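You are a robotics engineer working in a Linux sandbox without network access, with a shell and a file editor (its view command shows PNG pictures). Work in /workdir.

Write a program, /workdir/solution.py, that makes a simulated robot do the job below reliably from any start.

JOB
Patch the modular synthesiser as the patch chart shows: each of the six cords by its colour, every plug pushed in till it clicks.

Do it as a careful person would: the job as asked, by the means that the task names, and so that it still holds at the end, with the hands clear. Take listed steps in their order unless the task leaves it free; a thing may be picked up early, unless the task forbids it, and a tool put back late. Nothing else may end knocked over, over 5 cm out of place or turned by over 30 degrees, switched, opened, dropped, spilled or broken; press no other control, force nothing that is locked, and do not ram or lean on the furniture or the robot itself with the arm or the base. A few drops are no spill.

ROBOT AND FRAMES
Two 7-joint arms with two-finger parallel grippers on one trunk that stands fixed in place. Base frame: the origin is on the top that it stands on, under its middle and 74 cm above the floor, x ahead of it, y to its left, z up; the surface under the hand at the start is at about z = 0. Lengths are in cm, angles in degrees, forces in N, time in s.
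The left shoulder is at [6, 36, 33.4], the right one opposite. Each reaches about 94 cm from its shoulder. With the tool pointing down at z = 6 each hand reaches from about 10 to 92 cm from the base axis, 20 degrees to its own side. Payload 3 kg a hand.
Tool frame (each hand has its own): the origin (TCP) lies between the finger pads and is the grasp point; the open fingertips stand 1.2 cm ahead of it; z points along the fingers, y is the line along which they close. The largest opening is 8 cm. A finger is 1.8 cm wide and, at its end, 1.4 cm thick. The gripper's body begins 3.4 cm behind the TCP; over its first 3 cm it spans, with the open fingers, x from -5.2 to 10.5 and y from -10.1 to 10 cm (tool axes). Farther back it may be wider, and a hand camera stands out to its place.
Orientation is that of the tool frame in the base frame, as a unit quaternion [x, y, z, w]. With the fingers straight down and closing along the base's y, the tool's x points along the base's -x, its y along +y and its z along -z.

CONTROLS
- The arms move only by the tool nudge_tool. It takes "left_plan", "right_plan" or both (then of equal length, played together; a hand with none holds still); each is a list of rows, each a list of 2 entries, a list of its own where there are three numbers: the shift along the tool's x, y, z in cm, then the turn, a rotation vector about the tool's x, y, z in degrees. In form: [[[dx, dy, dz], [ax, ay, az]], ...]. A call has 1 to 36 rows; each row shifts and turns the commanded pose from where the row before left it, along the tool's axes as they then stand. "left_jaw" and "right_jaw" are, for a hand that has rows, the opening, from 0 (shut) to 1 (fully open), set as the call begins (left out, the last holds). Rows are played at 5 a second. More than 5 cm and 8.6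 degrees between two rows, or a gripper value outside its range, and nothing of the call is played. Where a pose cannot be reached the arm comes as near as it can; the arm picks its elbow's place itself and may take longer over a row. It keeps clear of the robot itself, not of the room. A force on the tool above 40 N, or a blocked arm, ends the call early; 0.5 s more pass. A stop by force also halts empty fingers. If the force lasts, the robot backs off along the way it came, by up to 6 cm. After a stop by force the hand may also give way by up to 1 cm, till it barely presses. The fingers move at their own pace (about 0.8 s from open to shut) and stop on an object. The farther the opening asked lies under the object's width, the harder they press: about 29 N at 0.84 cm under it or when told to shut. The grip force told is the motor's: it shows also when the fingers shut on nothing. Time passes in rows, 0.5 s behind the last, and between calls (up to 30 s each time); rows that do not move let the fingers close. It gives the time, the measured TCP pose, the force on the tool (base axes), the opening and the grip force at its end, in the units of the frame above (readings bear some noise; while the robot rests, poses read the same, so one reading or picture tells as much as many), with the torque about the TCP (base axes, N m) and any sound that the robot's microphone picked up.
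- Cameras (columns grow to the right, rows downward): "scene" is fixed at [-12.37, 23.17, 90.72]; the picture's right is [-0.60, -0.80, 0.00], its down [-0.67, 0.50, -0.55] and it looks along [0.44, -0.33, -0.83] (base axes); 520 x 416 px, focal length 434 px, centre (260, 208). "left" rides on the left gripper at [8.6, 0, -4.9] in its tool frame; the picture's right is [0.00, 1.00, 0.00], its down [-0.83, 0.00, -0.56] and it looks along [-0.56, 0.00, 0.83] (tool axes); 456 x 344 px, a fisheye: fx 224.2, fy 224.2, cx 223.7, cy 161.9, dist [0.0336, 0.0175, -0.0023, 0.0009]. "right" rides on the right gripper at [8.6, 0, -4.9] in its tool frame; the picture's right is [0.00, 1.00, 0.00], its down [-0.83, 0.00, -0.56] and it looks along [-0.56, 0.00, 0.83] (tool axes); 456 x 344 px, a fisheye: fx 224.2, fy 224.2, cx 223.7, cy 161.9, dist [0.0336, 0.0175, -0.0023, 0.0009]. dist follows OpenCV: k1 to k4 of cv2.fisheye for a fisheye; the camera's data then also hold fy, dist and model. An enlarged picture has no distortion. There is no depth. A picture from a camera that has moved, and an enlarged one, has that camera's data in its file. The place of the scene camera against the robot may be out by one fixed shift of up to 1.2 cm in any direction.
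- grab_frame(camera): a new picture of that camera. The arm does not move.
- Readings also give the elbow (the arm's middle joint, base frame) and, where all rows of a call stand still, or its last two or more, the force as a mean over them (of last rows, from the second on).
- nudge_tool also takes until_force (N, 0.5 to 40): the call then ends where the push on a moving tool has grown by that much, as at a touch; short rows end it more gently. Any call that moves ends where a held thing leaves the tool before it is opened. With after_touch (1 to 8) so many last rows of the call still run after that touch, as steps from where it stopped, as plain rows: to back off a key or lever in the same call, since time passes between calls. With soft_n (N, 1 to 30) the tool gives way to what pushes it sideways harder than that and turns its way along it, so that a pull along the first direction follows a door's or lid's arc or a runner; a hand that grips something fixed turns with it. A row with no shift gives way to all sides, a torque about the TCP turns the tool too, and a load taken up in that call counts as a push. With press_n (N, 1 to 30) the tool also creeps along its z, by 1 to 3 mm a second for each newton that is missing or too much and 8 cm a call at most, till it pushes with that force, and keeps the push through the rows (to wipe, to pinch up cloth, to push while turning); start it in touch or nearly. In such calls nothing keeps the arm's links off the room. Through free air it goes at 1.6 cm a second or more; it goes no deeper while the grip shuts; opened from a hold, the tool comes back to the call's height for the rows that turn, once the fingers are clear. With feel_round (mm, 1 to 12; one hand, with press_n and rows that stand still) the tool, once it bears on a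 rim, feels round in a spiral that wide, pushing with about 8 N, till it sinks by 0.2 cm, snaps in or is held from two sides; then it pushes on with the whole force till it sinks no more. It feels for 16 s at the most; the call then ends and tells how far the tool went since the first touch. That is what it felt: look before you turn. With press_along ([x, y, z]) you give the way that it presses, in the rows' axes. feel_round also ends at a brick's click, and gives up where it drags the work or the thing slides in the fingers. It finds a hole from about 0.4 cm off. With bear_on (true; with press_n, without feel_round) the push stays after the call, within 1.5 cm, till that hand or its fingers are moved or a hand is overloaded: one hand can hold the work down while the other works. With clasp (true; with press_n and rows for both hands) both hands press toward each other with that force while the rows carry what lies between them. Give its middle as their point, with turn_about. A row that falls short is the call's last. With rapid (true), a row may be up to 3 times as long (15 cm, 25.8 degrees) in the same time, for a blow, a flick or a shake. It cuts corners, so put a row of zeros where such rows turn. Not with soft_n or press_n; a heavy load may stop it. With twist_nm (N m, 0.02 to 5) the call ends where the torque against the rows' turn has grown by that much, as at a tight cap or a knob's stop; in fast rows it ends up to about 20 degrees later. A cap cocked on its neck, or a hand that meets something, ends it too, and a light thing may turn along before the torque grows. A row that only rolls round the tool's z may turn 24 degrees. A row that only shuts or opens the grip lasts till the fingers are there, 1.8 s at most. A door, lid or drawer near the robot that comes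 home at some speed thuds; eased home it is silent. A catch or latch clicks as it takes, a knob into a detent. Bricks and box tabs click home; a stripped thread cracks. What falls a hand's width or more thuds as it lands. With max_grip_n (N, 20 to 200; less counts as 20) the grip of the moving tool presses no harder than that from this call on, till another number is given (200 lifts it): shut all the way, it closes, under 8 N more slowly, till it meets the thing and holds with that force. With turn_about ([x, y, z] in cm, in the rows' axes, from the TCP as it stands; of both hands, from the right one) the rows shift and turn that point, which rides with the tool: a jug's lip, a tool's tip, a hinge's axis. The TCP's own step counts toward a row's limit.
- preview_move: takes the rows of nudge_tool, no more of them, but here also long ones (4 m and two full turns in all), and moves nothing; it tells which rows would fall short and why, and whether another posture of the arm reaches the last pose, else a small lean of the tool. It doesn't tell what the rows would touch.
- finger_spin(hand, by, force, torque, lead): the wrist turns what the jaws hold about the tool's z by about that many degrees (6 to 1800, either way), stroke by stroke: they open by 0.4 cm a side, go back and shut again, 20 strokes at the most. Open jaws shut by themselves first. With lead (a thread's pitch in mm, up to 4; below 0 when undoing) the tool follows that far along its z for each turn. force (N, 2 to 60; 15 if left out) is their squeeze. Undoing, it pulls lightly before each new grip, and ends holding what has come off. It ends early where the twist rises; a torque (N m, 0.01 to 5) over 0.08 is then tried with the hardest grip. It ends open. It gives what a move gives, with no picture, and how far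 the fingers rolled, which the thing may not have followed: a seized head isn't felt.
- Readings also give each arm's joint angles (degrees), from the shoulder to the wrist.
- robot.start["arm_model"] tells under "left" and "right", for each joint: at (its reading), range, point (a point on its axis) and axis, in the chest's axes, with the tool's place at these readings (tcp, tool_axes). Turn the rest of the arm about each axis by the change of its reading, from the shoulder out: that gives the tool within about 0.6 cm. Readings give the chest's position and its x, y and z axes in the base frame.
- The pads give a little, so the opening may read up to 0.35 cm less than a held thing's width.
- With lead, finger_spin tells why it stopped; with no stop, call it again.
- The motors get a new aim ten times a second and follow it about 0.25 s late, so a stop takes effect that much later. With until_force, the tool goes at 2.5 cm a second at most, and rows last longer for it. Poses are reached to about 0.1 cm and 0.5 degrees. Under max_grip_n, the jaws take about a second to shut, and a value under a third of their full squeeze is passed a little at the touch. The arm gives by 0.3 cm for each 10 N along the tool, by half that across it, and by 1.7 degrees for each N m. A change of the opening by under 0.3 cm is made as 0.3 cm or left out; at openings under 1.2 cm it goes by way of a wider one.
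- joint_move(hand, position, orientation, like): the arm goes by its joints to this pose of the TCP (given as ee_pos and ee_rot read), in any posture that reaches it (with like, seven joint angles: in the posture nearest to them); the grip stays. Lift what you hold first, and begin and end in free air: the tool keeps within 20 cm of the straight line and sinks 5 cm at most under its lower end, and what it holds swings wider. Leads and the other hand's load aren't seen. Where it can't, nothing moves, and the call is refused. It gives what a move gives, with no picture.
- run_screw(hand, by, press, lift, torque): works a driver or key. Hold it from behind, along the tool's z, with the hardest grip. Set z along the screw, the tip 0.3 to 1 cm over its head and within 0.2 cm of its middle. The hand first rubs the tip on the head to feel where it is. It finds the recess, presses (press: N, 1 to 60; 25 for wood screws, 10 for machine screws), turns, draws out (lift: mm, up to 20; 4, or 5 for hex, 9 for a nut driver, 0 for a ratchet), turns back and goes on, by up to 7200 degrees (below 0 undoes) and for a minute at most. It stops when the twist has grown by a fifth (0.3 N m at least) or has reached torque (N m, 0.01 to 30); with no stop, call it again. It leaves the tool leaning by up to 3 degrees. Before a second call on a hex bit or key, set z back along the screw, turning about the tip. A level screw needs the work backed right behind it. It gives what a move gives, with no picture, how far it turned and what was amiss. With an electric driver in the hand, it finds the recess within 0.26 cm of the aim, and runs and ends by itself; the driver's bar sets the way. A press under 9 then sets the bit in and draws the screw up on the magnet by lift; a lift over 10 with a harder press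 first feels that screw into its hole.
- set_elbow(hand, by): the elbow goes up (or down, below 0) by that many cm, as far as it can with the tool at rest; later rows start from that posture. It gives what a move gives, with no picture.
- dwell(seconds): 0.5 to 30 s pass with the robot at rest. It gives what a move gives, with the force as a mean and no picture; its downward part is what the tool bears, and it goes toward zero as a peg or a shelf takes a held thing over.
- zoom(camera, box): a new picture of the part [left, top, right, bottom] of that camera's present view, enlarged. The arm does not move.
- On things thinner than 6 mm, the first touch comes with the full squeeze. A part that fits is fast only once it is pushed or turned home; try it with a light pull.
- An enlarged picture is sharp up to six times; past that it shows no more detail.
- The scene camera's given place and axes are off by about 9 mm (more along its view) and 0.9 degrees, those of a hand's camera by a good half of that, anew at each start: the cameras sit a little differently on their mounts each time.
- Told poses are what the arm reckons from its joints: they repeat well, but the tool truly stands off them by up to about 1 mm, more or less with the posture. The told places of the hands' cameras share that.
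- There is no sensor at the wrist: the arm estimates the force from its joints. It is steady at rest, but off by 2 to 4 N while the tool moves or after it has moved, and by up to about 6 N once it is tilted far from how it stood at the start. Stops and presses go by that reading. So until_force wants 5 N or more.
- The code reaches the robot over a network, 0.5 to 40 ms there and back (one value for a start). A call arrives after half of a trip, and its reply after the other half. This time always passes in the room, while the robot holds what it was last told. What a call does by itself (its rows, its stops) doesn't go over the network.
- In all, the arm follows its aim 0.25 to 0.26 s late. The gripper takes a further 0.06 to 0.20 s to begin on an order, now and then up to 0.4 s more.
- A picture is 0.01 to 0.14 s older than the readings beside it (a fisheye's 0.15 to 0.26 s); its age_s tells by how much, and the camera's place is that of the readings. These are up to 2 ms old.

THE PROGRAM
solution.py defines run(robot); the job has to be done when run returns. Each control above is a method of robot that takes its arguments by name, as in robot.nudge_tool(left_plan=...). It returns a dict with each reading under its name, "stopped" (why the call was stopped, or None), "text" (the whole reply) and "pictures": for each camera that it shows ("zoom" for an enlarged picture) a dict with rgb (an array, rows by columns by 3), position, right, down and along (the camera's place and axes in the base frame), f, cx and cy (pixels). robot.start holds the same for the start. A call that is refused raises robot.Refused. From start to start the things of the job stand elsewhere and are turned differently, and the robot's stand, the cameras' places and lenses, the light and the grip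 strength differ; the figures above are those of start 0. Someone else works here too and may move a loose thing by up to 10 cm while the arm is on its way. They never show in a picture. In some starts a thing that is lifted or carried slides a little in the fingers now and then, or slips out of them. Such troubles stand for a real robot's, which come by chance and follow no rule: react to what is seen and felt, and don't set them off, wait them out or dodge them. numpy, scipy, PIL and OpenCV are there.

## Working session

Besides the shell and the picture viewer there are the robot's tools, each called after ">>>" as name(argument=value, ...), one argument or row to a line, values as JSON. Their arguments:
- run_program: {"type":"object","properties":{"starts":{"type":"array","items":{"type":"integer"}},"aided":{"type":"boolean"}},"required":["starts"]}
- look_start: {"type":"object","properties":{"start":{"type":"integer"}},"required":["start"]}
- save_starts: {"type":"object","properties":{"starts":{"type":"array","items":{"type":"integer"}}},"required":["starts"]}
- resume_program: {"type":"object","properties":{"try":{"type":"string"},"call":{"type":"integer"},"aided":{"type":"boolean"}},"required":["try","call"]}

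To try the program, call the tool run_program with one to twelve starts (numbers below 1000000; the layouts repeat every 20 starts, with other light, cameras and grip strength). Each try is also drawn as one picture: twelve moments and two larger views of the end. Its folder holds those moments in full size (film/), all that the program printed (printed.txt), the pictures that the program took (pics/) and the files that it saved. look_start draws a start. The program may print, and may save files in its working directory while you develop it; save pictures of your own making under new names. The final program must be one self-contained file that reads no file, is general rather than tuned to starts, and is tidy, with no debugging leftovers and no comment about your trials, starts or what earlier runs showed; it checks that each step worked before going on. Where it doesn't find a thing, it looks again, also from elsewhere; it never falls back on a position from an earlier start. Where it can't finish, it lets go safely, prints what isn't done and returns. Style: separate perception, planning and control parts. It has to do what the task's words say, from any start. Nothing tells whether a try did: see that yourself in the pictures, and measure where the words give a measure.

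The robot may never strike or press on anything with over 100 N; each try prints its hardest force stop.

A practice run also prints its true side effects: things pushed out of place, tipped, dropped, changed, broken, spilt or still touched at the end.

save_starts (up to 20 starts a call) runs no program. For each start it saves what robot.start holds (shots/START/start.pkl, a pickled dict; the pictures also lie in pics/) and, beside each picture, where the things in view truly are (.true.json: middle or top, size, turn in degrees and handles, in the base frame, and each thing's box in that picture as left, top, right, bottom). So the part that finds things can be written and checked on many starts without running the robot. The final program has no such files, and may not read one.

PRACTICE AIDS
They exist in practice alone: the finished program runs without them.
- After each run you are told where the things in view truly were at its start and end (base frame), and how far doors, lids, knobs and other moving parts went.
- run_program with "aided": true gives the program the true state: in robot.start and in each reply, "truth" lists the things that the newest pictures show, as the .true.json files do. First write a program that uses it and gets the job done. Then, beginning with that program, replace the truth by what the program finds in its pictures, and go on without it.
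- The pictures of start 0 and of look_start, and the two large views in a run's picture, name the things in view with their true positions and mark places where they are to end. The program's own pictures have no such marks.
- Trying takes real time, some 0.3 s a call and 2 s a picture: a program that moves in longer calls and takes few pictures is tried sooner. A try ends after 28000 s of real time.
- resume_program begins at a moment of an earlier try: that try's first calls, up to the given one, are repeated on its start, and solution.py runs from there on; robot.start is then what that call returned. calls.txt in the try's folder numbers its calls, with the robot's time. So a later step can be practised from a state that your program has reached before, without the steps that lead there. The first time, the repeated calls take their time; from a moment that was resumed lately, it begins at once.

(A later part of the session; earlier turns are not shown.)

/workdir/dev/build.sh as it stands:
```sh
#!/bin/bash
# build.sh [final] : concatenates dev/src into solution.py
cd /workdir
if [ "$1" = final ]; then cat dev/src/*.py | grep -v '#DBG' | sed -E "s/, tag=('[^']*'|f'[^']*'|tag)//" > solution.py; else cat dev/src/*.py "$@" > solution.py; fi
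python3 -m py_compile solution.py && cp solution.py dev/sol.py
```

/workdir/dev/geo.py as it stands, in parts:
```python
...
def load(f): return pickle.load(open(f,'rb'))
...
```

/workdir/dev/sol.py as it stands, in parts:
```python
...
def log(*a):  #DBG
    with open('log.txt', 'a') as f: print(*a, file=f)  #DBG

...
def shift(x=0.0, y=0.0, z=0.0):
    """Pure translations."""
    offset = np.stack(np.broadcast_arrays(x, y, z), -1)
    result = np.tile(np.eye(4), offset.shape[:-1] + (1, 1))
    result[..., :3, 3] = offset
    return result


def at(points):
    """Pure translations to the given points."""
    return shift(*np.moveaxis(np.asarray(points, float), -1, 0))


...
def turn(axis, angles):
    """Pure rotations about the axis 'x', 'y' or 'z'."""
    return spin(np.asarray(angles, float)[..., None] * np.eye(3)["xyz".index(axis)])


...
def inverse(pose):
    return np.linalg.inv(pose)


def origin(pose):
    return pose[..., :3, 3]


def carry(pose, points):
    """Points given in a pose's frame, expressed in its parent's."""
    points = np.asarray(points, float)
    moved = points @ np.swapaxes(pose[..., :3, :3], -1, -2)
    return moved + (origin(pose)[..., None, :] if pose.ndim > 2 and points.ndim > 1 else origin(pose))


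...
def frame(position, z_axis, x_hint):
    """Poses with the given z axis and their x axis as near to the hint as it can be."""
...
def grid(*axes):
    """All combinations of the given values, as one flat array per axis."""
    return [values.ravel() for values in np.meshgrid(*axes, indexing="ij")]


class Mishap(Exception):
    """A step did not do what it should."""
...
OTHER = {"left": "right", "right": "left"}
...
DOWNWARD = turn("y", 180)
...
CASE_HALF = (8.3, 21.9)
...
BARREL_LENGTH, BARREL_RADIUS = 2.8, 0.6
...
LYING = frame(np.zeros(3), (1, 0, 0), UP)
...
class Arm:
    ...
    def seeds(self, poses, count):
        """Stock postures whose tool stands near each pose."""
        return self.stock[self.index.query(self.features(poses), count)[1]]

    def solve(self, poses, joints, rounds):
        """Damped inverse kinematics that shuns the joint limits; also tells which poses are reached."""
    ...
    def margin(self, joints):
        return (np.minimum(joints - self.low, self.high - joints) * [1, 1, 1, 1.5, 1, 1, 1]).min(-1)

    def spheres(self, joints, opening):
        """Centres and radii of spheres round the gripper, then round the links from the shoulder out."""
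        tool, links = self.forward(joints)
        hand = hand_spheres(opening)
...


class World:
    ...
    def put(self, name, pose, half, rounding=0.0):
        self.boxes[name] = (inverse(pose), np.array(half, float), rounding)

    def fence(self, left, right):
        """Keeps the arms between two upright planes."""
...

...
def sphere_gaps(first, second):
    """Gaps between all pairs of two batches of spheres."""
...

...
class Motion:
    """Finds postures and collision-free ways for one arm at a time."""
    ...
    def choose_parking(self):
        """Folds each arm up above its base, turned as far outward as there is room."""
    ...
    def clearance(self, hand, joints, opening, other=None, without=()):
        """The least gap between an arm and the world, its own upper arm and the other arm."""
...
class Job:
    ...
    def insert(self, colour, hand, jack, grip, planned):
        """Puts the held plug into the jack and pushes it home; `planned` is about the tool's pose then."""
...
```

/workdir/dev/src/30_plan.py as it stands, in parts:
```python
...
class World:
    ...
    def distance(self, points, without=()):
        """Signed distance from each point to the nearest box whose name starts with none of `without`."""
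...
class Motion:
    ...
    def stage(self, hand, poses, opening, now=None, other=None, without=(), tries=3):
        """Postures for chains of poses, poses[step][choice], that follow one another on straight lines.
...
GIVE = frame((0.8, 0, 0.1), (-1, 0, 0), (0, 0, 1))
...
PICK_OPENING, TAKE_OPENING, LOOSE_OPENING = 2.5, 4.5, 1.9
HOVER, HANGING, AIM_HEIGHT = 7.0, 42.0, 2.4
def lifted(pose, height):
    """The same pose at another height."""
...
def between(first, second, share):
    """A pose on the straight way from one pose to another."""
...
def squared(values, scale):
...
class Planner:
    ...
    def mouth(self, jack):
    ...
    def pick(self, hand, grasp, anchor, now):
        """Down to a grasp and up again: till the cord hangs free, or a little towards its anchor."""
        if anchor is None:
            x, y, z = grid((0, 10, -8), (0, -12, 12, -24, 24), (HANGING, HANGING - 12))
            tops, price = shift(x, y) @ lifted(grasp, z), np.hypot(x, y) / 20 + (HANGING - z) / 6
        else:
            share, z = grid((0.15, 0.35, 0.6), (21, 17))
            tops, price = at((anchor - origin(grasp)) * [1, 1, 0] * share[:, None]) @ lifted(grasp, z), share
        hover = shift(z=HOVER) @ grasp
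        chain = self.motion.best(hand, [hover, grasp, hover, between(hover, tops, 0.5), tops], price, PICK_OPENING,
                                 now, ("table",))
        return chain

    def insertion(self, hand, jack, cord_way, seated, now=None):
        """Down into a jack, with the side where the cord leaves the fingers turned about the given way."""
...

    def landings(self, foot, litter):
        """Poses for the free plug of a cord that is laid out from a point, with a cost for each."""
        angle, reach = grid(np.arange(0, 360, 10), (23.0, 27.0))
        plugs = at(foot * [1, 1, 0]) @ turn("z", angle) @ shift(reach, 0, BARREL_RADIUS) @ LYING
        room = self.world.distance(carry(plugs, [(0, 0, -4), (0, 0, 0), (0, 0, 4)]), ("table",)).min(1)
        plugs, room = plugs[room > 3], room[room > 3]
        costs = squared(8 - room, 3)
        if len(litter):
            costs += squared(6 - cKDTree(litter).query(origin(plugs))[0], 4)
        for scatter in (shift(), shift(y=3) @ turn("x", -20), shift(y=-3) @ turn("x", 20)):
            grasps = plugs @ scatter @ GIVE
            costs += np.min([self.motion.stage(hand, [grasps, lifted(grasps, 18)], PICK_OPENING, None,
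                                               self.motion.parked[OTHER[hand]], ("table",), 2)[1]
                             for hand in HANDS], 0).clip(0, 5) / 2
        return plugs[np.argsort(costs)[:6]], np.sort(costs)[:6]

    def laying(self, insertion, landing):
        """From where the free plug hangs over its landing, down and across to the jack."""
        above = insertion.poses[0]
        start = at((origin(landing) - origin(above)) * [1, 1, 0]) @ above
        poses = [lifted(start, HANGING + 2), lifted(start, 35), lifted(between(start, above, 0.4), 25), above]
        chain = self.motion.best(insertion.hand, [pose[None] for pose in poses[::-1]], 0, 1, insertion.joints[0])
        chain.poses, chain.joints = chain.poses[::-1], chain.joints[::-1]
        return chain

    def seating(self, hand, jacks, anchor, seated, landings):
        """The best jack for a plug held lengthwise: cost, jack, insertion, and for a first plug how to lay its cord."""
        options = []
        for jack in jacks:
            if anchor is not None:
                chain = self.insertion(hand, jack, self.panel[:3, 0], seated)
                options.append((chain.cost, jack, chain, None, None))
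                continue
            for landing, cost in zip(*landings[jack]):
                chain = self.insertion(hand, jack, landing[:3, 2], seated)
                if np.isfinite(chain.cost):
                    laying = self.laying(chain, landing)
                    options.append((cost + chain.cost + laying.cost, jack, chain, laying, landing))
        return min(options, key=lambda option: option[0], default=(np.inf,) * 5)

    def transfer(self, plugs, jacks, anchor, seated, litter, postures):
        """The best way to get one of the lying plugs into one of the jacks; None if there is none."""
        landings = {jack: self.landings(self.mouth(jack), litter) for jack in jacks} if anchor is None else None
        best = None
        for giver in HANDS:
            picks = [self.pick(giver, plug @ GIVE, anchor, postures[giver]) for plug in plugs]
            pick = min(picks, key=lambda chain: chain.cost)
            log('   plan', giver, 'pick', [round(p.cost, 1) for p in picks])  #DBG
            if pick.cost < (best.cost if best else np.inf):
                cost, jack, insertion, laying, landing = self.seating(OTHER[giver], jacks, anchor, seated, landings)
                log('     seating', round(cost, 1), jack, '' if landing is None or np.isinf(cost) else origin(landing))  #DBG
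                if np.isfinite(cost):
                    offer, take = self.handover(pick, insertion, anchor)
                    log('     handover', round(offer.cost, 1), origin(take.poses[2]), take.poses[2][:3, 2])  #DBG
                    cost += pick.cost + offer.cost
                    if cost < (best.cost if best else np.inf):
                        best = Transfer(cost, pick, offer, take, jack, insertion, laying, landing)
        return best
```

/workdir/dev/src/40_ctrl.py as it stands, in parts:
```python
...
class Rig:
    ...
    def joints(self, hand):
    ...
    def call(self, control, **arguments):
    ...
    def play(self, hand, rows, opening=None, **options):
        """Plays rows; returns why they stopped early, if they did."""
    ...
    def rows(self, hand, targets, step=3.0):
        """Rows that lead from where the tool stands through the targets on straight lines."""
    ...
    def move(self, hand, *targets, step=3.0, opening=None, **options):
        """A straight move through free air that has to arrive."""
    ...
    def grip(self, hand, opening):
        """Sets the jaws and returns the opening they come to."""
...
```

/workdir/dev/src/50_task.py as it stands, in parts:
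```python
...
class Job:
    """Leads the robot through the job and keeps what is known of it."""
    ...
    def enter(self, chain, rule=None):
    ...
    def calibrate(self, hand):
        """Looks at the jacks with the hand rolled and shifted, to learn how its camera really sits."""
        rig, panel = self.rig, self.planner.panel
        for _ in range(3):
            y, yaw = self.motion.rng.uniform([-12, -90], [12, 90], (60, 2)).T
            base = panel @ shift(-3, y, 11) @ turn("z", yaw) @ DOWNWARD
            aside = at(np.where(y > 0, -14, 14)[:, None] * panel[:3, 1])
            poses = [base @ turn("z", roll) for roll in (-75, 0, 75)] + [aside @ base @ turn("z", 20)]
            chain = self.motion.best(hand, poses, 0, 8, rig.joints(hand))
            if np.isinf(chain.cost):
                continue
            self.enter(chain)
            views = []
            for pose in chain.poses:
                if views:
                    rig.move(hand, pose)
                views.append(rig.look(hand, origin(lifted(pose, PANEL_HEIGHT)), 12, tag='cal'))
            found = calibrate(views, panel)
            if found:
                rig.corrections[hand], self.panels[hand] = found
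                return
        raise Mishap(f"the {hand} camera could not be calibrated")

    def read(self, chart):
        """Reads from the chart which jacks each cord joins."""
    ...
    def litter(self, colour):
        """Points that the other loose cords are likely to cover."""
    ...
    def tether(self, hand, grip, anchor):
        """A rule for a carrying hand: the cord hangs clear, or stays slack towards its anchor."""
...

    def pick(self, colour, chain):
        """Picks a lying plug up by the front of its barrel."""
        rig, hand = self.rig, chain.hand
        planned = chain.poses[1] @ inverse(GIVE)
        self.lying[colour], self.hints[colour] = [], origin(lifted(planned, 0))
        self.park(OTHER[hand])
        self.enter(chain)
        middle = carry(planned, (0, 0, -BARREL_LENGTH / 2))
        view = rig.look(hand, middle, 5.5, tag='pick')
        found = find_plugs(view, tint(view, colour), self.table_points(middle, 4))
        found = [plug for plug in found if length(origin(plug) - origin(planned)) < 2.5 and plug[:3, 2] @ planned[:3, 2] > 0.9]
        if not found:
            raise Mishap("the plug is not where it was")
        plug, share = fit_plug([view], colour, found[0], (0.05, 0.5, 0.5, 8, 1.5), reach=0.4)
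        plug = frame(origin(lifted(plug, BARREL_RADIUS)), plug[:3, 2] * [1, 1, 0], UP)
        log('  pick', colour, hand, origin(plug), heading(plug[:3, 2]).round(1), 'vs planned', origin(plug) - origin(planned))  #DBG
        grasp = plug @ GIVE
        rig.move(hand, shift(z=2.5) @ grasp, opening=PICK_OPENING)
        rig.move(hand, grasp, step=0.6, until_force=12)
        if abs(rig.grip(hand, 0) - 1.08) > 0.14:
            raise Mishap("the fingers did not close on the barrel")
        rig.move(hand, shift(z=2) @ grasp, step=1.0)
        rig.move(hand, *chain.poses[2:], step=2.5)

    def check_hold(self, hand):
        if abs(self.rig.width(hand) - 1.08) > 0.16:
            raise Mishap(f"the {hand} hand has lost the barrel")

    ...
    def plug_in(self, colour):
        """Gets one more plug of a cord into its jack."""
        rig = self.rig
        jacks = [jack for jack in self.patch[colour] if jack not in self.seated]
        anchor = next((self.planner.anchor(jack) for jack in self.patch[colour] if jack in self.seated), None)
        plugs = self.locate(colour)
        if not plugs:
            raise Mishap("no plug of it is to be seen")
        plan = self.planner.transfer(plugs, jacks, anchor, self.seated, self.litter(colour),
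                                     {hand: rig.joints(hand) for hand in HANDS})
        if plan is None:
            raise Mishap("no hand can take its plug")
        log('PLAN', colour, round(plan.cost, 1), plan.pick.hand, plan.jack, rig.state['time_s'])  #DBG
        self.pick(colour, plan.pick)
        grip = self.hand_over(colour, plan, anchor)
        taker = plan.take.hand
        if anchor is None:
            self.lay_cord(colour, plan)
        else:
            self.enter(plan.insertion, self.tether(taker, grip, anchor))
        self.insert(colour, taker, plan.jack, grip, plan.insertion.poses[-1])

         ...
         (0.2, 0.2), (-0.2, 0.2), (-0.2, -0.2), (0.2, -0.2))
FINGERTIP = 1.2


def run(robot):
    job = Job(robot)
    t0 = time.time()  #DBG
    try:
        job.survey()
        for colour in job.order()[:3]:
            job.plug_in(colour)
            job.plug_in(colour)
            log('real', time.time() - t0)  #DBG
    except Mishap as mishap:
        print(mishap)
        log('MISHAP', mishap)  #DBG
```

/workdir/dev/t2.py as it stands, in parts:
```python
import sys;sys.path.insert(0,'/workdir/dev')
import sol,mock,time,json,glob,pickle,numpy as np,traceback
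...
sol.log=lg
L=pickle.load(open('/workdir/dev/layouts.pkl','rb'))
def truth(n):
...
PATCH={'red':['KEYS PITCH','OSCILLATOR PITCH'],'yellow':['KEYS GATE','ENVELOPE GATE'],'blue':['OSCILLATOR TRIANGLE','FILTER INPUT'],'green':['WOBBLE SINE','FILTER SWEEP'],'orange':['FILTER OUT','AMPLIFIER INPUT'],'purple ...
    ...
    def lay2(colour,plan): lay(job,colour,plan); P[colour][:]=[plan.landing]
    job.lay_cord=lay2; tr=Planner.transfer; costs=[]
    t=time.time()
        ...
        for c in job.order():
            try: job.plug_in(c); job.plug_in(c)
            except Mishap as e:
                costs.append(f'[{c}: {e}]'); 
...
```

```bash
cd /workdir
python3 - <<'E'
p='dev/src/30_plan.py'; s=open(p).read()
a=s.index('    def landings(self'); b=s.index('    def laying(self')
s=s[:a]+'''    def pickers(self, jacks, seated):
        """The hands whose partner can put a plug into one of the jacks."""
        return [OTHER[hand] for hand in HANDS
                if any(self.insertion(hand, jack, self.panel[:3, 0], seated).cost < 12 for jack in jacks)]

    def resting(self, plugs, pickers, litter, scatter):
        """For places where a plug might lie, give or take a scatter, how hard it would be to pick up."""
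        room = self.world.distance(carry(plugs, [(0, 0, -4), (0, 0, 0), (0, 0, 4)]), ("table",)).min(1)
        costs, free = np.where(room > 3, squared(5 + scatter - room, 3), np.inf), room > 3
        if len(litter):
            costs += squared(3 + scatter - cKDTree(litter).query(origin(plugs))[0], 4)
        for side in (0, 1, -1):
            grasps = plugs[free] @ shift(y=side * scatter) @ turn("x", -7 * side * scatter) @ GIVE
            picks = [self.motion.stage(hand, [grasps, lifted(grasps, 9)], PICK_OPENING, None,
                                       self.motion.parked[OTHER[hand]], ("table",), 1)[1] for hand in pickers]
            costs[free] += np.min(picks + [np.full(len(grasps), 8.0)], 0) / 2
        return costs

    def landings(self, jack, pickers, litter):
        """Good places for the free plug of a cord that is laid out from a jack, with a cost for each."""
        angle, reach = grid(np.arange(0, 360, 10), (23.0, 27.0))
        plugs = at(self.mouth(jack) * [1, 1, 0]) @ turn("z", angle) @ shift(reach, 0, BARREL_RADIUS) @ LYING
        costs = self.resting(plugs, pickers, litter, 3)
        return [(plugs[k], costs[k]) for k in np.argsort(costs)[:5] if np.isfinite(costs[k])]

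    def staging(self, pick, hold, pickers, anchor, litter):
        """A chain that lays a picked plug, and its cord behind it, where one of the pickers can take it."""
        rng, count = self.motion.rng, 500
        if anchor is None:
            x, y, way = rng.uniform([8, -60, 0], [52, 60, 360], (count, 3)).T
            plugs = shift(x, y, BARREL_RADIUS) @ turn("z", way) @ LYING
            cord = self.world.distance(carry(plugs, np.linspace((0, 0, -4), (0, 0, -26), 6)), ("table",)).min(1)
            plugs, price = plugs[cord > 1], squared(6 - cord[cord > 1], 4)
        else:
            angle, reach, way = rng.uniform([0, 16, -50], [360, 28, 50], (count // 2, 3)).T
            plugs = at(anchor * [1, 1, 0]) @ turn("z", angle) @ shift(reach, 0, BARREL_RADIUS) @ turn("z", way) @ LYING
            price = squared(abs(way), 50)
        price = price + self.resting(plugs, pickers, litter, 1)
        plugs, price = plugs[np.argsort(price)[:60]], np.sort(price)[:60]
        down = plugs @ hold
        if anchor is None:
            over = plugs @ shift(z=-20) @ hold
            poses = [lifted(over, HANGING), lifted(over, 32), lifted(between(over, down, 0.6), 16)]
        else:
            poses = [lifted(down, 17)]
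        return self.motion.best(pick.hand, poses + [lifted(down, 6), down], price, PICK_OPENING, pick.joints[-1], ("table",))

    def restaging(self, plugs, holds, jacks, anchor, seated, litter, postures):
        """Chains to pick a cord up, by whichever hand and hold, and lay it out better; None if there are none."""
        picks = [(self.pick(hand, plug @ hold, anchor, postures[hand]), hold)
                 for hand in HANDS for plug in plugs for hold in holds]
        pickers = self.pickers(jacks, seated)
        for pick, hold in sorted(picks, key=lambda option: option[0].cost)[:3]:
            if np.isfinite(pick.cost):
                staging = self.staging(pick, hold, pickers, anchor, litter)
                log('   restage', pick.hand, round(pick.cost, 1), round(staging.cost, 1), origin(staging.poses[-1]), pickers)  #DBG
                if staging.cost < 10:
                    return pick, staging, hold
        return None

'''+s[b:]
s=s.replace("for landing, cost in zip(*landings[jack]):","for landing, cost in landings[jack]:")
s=s.replace('''        landings = {jack: self.landings(self.mouth(jack), litter) for jack in jacks} if anchor is None else None
        best = None
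        for giver in HANDS:
''','''        best, landings = None, {}
        for giver in self.pickers(jacks, seated):
''')
s=s.replace('''            if pick.cost < (best.cost if best else np.inf):
                cost, jack''','''            if pick.cost < (best.cost if best else np.inf):
                if anchor is None and not landings:
                    landings = {jack: self.landings(jack, self.pickers([last], seated), litter)
                                for jack, last in (jacks, jacks[::-1])}
                cost, jack''')
s=s.replace('''        chain = self.motion.best(hand, [hover, grasp, hover, between(hover, tops, 0.5), tops], price, PICK_OPENING,
                                 now, ("table",))
        return chain
''','''        poses = [hover, grasp, hover, between(hover, tops, 0.5), tops]
        return self.motion.best(hand, poses, price, PICK_OPENING, now, ("table",))
''')
open(p,'w').write(s)

p='dev/src/50_task.py'; s=open(p).read()
s=s.replace('''            y, yaw = self.motion.rng.uniform([-12, -90], [12, 90], (60, 2)).T
            base = panel @ shift(-3, y, 11) @ turn("z", yaw) @ DOWNWARD
            aside = at(np.where(y > 0, -14, 14)[:, None] * panel[:3, 1])
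            poses = [base @ turn("z", roll) for roll in (-75, 0, 75)] + [aside @ base @ turn("z", 20)]
            chain = self.motion.best(hand, poses, 0, 8, rig.joints(hand))
''','''            y, yaw, side = self.motion.rng.uniform([-12, -180, -1], [12, 180, 1], (150, 3)).T
            base, aside = (panel @ shift(-2, y + sign * 6.5 * np.sign(side), 11) @ turn("z", yaw) @ DOWNWARD for sign in (1, -1))
            poses = [base @ turn("z", roll) for roll in (-75, 0, 75)] + [aside @ turn("z", 20)]
            chain = self.motion.best(hand, poses, abs(y + 6.5 * np.sign(side)) / 12, 8, rig.joints(hand))
''')
s=s.replace('''    def pick(self, colour, chain):
        """Picks a lying plug up by the front of its barrel."""
        rig, hand = self.rig, chain.hand
        planned = chain.poses[1] @ inverse(GIVE)''','''    def pick(self, colour, chain, hold):
        """Picks a lying plug up; `hold` is the tool's pose in the plug's frame."""
        rig, hand = self.rig, chain.hand
        planned = chain.poses[1] @ inverse(hold)''')
s=s.replace("grasp = plug @ GIVE\n","grasp = plug @ hold\n")
s=s.replace('''        plan = self.planner.transfer(plugs, jacks, anchor, self.seated, self.litter(colour),
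                                     {hand: rig.joints(hand) for hand in HANDS})
        if plan is None:
            raise Mishap("no hand can take its plug")
''','''        scene = (jacks, anchor, self.seated, self.litter(colour), {hand: rig.joints(hand) for hand in HANDS})
        plan = self.planner.transfer(plugs, *scene)
        if plan is None:
            return self.restage(colour, self.planner.restaging(plugs, SHIFTING_HOLDS, *scene), anchor)
''')
s=s.replace("self.pick(colour, plan.pick)\n","self.pick(colour, plan.pick, GIVE)\n")
s=s.replace('''    def check_hold(self''','''    def restage(self, colour, plan, anchor):
        """Lays a cord out where its plug can be taken."""
        if plan is None:
            raise Mishap("no hand can take its plug")
        pick, staging, hold = plan
        self.pick(colour, pick, hold)
        self.enter(staging, self.tether(pick.hand, inverse(hold), anchor))
        self.check_hold(pick.hand)
        self.hints[colour] = origin(lifted(staging.poses[-1], 0))
        self.rig.call("dwell", seconds=2)
        self.rig.move(pick.hand, *staging.poses[1:-1], step=1.5)
        self.rig.play(pick.hand, self.rig.rows(pick.hand, [shift(z=0.1) @ staging.poses[-1]], 0.6), until_force=8)
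        self.rig.grip(pick.hand, PICK_OPENING)
        self.rig.move(pick.hand, lifted(staging.poses[-1], 6))
        self.lying[colour] = [staging.poses[-1] @ inverse(hold)]

    def check_hold(self''')
s=s.replace('''            job.plug_in(colour)
            job.plug_in(colour)
''','''            for _ in range(5):
                if any(jack not in job.seated for jack in job.patch[colour]):
                    job.plug_in(colour)
            job.lying.pop(colour)
''')
s=s.replace("FINGERTIP = 1.2\n",'''FINGERTIP = 1.2
SHIFTING_HOLDS = [shift(z=-1.5) @ GIVE @ turn("z", roll) for roll in (0, 180)]
''')
open(p,'w').write(s)

p='dev/t2.py'; s=open(p).read()
s=s.replace("            try: job.plug_in(c); job.plug_in(c)\n","""            try:
                for _ in range(6):
                    if any(j not in job.seated for j in PATCH[c]): job.plug_in(c)
                costs.append('|')
""")
s=s.replace("    job.lay_cord=lay2;","""    def rs(colour,plan,anchor): Job.restage(job,colour,plan,anchor); P[colour][:]=job.lying[colour]
    job.restage=rs; job.lay_cord=lay2;""")
open(p,'w').write(s)
E
dev/build.sh && cd tmp/m && python3 ../../dev/t2.py 1 0 2>&1 | grep -v spotted | tail -70
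```

```text
patch {'red': ['KEYS PITCH', 'OSCILLATOR PITCH'], 'yellow': ['KEYS GATE', 'ENVELOPE GATE'], 'blue': ['OSCILLATOR TRIANGLE', 'FILTER INPUT'], 'green': ['WOBBLE SINE', 'FILTER SWEEP'], 'orange': ['FILTER OUT', 'AMPLIFIER INPUT'], 'purple': ['ENVELOPE OUT', 'AMPLIFIER LEVEL']}
   plan right pick [np.float64(inf)]
   plan right pick [np.float64(inf), np.float64(inf)]
   plan right pick [np.float64(inf), np.float64(inf)]
   plan left pick [np.float64(inf), np.float64(inf)]
   restage right 4.0 1.5 [32.97 32.65  1.4 ] ['right', 'left']
   plan right pick [np.float64(1.9)]
     seating inf KEYS PITCH 
   plan left pick [np.float64(inf)]
   restage right 0.7 0.0 [30.99 37.4   1.4 ] ['right', 'left']
   plan right pick [np.float64(1.9)]
     seating inf KEYS PITCH 
   plan left pick [np.float64(inf)]
   restage right 0.7 0.3 [34.3  25.34  1.4 ] ['right', 'left']
   plan right pick [np.float64(1.7)]
     seating inf KEYS PITCH 
   plan left pick [np.float64(inf)]
   restage right 0.5 0.4 [35.01 35.66  1.4 ] ['right', 'left']
   plan right pick [np.float64(2.0)]
     seating inf KEYS PITCH 
   plan left pick [np.float64(inf)]
   restage right 0.8 0.4 [28.94 35.36  1.4 ] ['right', 'left']
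   plan right pick [np.float64(1.9)]
     seating inf KEYS PITCH 
   plan left pick [np.float64(inf)]
   restage right 0.7 0.5 [33.87 19.14  1.4 ] ['right', 'left']
   plan right pick [np.float64(inf), np.float64(inf)]
   plan left pick [np.float64(inf), np.float64(inf)]
   restage left 2.0 3.1 [43.7  16.66  1.4 ] ['right', 'left']
   plan right pick [np.float64(1.0)]
     seating inf KEYS GATE 
   plan left pick [np.float64(1.2)]
     seating 0.2 KEYS GATE [24.41 22.64  0.6 ]
     handover 1.7 [37.05 -4.29 50.39] [-0.47  0.88 -0.07]
PLAN yellow 3.2 left KEYS GATE 233.0
  RESULT yellow KEYS GATE right True
   plan right pick [np.float64(1.4)]
     seating 0.0 ENVELOPE GATE 
     handover 1.9 [29.66  0.36 24.44] [-0.26 -0.93 -0.26]
   plan left pick [np.float64(inf)]
PLAN yellow 3.3 right ENVELOPE GATE 296.8
  RESULT yellow ENVELOPE GATE left True
   plan right pick [np.float64(1.1), np.float64(inf)]
     seating inf OSCILLATOR TRIANGLE 
   plan left pick [np.float64(3.0), np.float64(inf)]
     seating 0.8 OSCILLATOR TRIANGLE [24.44 21.54  0.6 ]
     handover 2.6 [39.56  0.95 49.29] [ 0.64  0.63 -0.44]
PLAN blue 6.5 left OSCILLATOR TRIANGLE 350.1
  RESULT blue OSCILLATOR TRIANGLE right True
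   plan right pick [np.float64(1.3)]
     seating 0.0 FILTER INPUT 
     handover 2.2 [31.6  -0.76 23.75] [-0.33 -0.89 -0.32]
PLAN blue 3.6 right FILTER INPUT 418.3
  RESULT blue FILTER INPUT left True
   plan right pick [np.float64(inf), np.float64(1.8)]
     seating inf ENVELOPE OUT 
   plan left pick [np.float64(inf), np.float64(inf)]
0 -16.0 - [green: no hand can take its plug] - [orange: no hand can take its plug] - - - - - - | - l3 r3 | l6 r4 | - [purple: no hand can take its plug] sim 472 cpu 15
```

```bash
cd /workdir/tmp/m; cat > ../../dev/t8.py <<'E'
import sys;sys.path.insert(0,'/workdir/dev')
from sol import *
L=pickle.load(open('/workdir/dev/layouts.pkl','rb'))
st=pickle.load(open('/workdir/shots/0/start.pkl','rb')); m=Motion(st); panel,chart=L[0]
m.world.fence(51,-80); m.choose_parking(); m.world.put("synth", panel @ shift(z=-2.5), CASE_HALF + (4.1,))
rng=np.random.default_rng(0)
def diag(hand,T):
    arm=m.arms[hand]; q0=arm.seeds(T[None],60)[0]; q,ok=arm.solve(np.repeat(T[None],60,0),q0,40); q=q[ok]
    if not len(q): return 'no IK'
    mg=arm.margin(q); cl=m.clearance(hand,q,2.5,m.parked[OTHER[hand]],('table',)); k=np.minimum(mg/7,cl).argmax()
    c,r=arm.spheres(q[k][None],2.5); g={n:(m.world.distance(c[0],[o for o in m.world.boxes if o!=n and not n.startswith(o)])-r) for n in m.world.boxes if n!='table' and not n.startswith(hand+' c')}
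    g['other']=sphere_gaps((c,r),m.arms[OTHER[hand]].spheres(m.parked[OTHER[hand]][None],8))[0].min(1)
    n=min(g,key=lambda n:g[n].min())
    return f'{q[k].round()} m {mg[k]:.0f} cl {cl[k]:.1f} {n} {g[n].min():.1f} sph {g[n].argmin()}'
for nm,x,y,a in [('green',18.3,-43,82),('orange',23.8,-45.8,92),('orange',27.8,-45.7,92),('purple',40.6,-42.4,62),('red',13.9,5.9,-73),('red',17.7,7.1,-73)]:
    plug=shift(x,y,.6)@turn('z',a)@LYING
    for h in HANDS:
        for hn,hold in (('give',GIVE),('flip',SHIFTING_HOLDS[1])):
            for z in (0,7): print(nm,x,h,hn,z,diag(h,shift(z=z)@plug@hold))
E
python3 ../../dev/t8.py
```

```text
green 18.3 left give 0 [ 80.  84.   5.  28.  -5.  68. -16.] m 15 cl -5.2 right column -5.2 sph 32
green 18.3 left give 7 [ 75.  71.  15.  43. -15.  68. -12.] m 28 cl -4.7 right column -4.7 sph 32
green 18.3 left flip 0 no IK
green 18.3 left flip 7 no IK
green 18.3 right give 0 [ 11.  18. -17. 171. 146.   9. -53.] m 5 cl -4.3 right foot -4.3 sph 6
green 18.3 right give 7 [-132.    8.  120.  174.  146.  -12.  -60.] m 0 cl -2.9 right foot -0.8 sph 6
green 18.3 right flip 0 [-13.  18.  -7. 167. 156.   5. 102.] m 8 cl -3.2 right foot -3.2 sph 12
green 18.3 right flip 7 no IK
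orange 23.8 left give 0 no IK
orange 23.8 left give 7 no IK
orange 23.8 left flip 0 no IK
orange 23.8 left flip 7 no IK
orange 23.8 right give 0 [-13.  19.  -0. 161. 142.   0. -67.] m 20 cl -2.5 synth -2.5 sph 23
orange 23.8 right give 7 [-83.   9.  65. 162. 149. -16. -80.] m 15 cl 3.8 right foot 4.5 sph 6
orange 23.8 right flip 0 [ -45.   20.   -2.  159. -141.   -1.    2.] m 22 cl 3.5 right foot 3.5 sph 12
orange 23.8 right flip 7 no IK
orange 27.8 left give 0 no IK
orange 27.8 left give 7 no IK
orange 27.8 left flip 0 no IK
orange 27.8 left flip 7 no IK
orange 27.8 right give 0 [-54.  24.  43. 173.  56. -19.  19.] m 2 cl -2.5 synth -2.5 sph 23
orange 27.8 right give 7 [-68.  13.  54. 156. 147. -19. -75.] m 14 cl 4.5 synth 4.5 sph 23
orange 27.8 right flip 0 [ -30.   22.  -11.  155. -135.   -6.    4.] m 27 cl 3.8 synth 3.8 sph 21
orange 27.8 right flip 7 no IK
purple 40.6 left give 0 no IK
purple 40.6 left give 7 no IK
purple 40.6 left flip 0 no IK
purple 40.6 left flip 7 no IK
purple 40.6 right give 0 [   5.   33.  -24.  132. -142.  -21. -113.] m 12 cl -1.5 synth -1.5 sph 6
purple 40.6 right give 7 [ 85.  41. -79. 157.  75.  42.  57.] m 25 cl 3.4 synth 3.4 sph 0
purple 40.6 right flip 0 [-19.  19.   0. 161. -24.   0. -56.] m 20 cl -0.2 synth -0.2 sph 12
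purple 40.6 right flip 7 [  69.  -49. -100.  158.  -80.   49.  -23.] m 25 cl 4.6 synth 4.6 sph 3
red 13.9 left give 0 [  56.   20.    4.  160.  -69.    1. -125.] m 21 cl -2.8 post clamp -2.8 sph 12
red 13.9 left give 7 [  84.   -2.   -9.  171.   -2.   11. -177.] m 4 cl -0.8 post clamp -0.8 sph 12
red 13.9 left flip 0 [  99.   29.  -37.  151. -107.  -18.  101.] m 15 cl -2.0 post clamp -2.0 sph 6
red 13.9 left flip 7 [ 83.  -4.  -9. 174.  -3.  10.   5.] m 0 cl -0.2 post clamp -0.2 sph 6
red 13.9 right give 0 [ 87.  24.  -5. 148.  13.   8. -38.] m 39 cl -2.8 post clamp -2.8 sph 12
red 13.9 right give 7 [ 78.  10.   1. 151.  -1.  18. -27.] m 34 cl -0.8 post clamp -0.8 sph 12
red 13.9 right flip 0 [  59.   26.   15.  144.  -33.   12. -182.] m 27 cl -2.0 post clamp -2.0 sph 6
red 13.9 right flip 7 [  22.   21.   51.  146.  -40.   26. -178.] m 31 cl -0.2 post clamp -0.2 sph 6
red 17.7 left give 0 [  49.   20.    3.  160.  -68.    1. -133.] m 21 cl -1.6 synth -1.6 sph 23
red 17.7 left give 7 [ 34.  21.  43. 142. 146. -26.  33.] m 7 cl 1.6 synth 1.6 sph 0
red 17.7 left flip 0 [ 53.  19.  -2. 161. -75.  -1.  53.] m 19 cl 0.8 synth 0.8 sph 10
red 17.7 left flip 7 [ 88.  -4. -23. 174.  -9.  10.   1.] m 1 cl 2.7 post clamp 2.7 sph 6
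red 17.7 right give 0 [ 44.  29.  23. 142. -44.  16.  -0.] m 48 cl -1.6 synth -1.6 sph 23
red 17.7 right give 7 [ 67.  13.   7. 147.  -4.  20. -29.] m 40 cl 1.6 synth 1.6 sph 0
red 17.7 right flip 0 [  49.   29.   20.  140.  -38.   16. -184.] m 25 cl 0.8 synth 0.8 sph 10
red 17.7 right flip 7 [  22.   23.   48.  143.  -39.   27. -183.] m 26 cl 2.7 post clamp 2.7 sph 6
```

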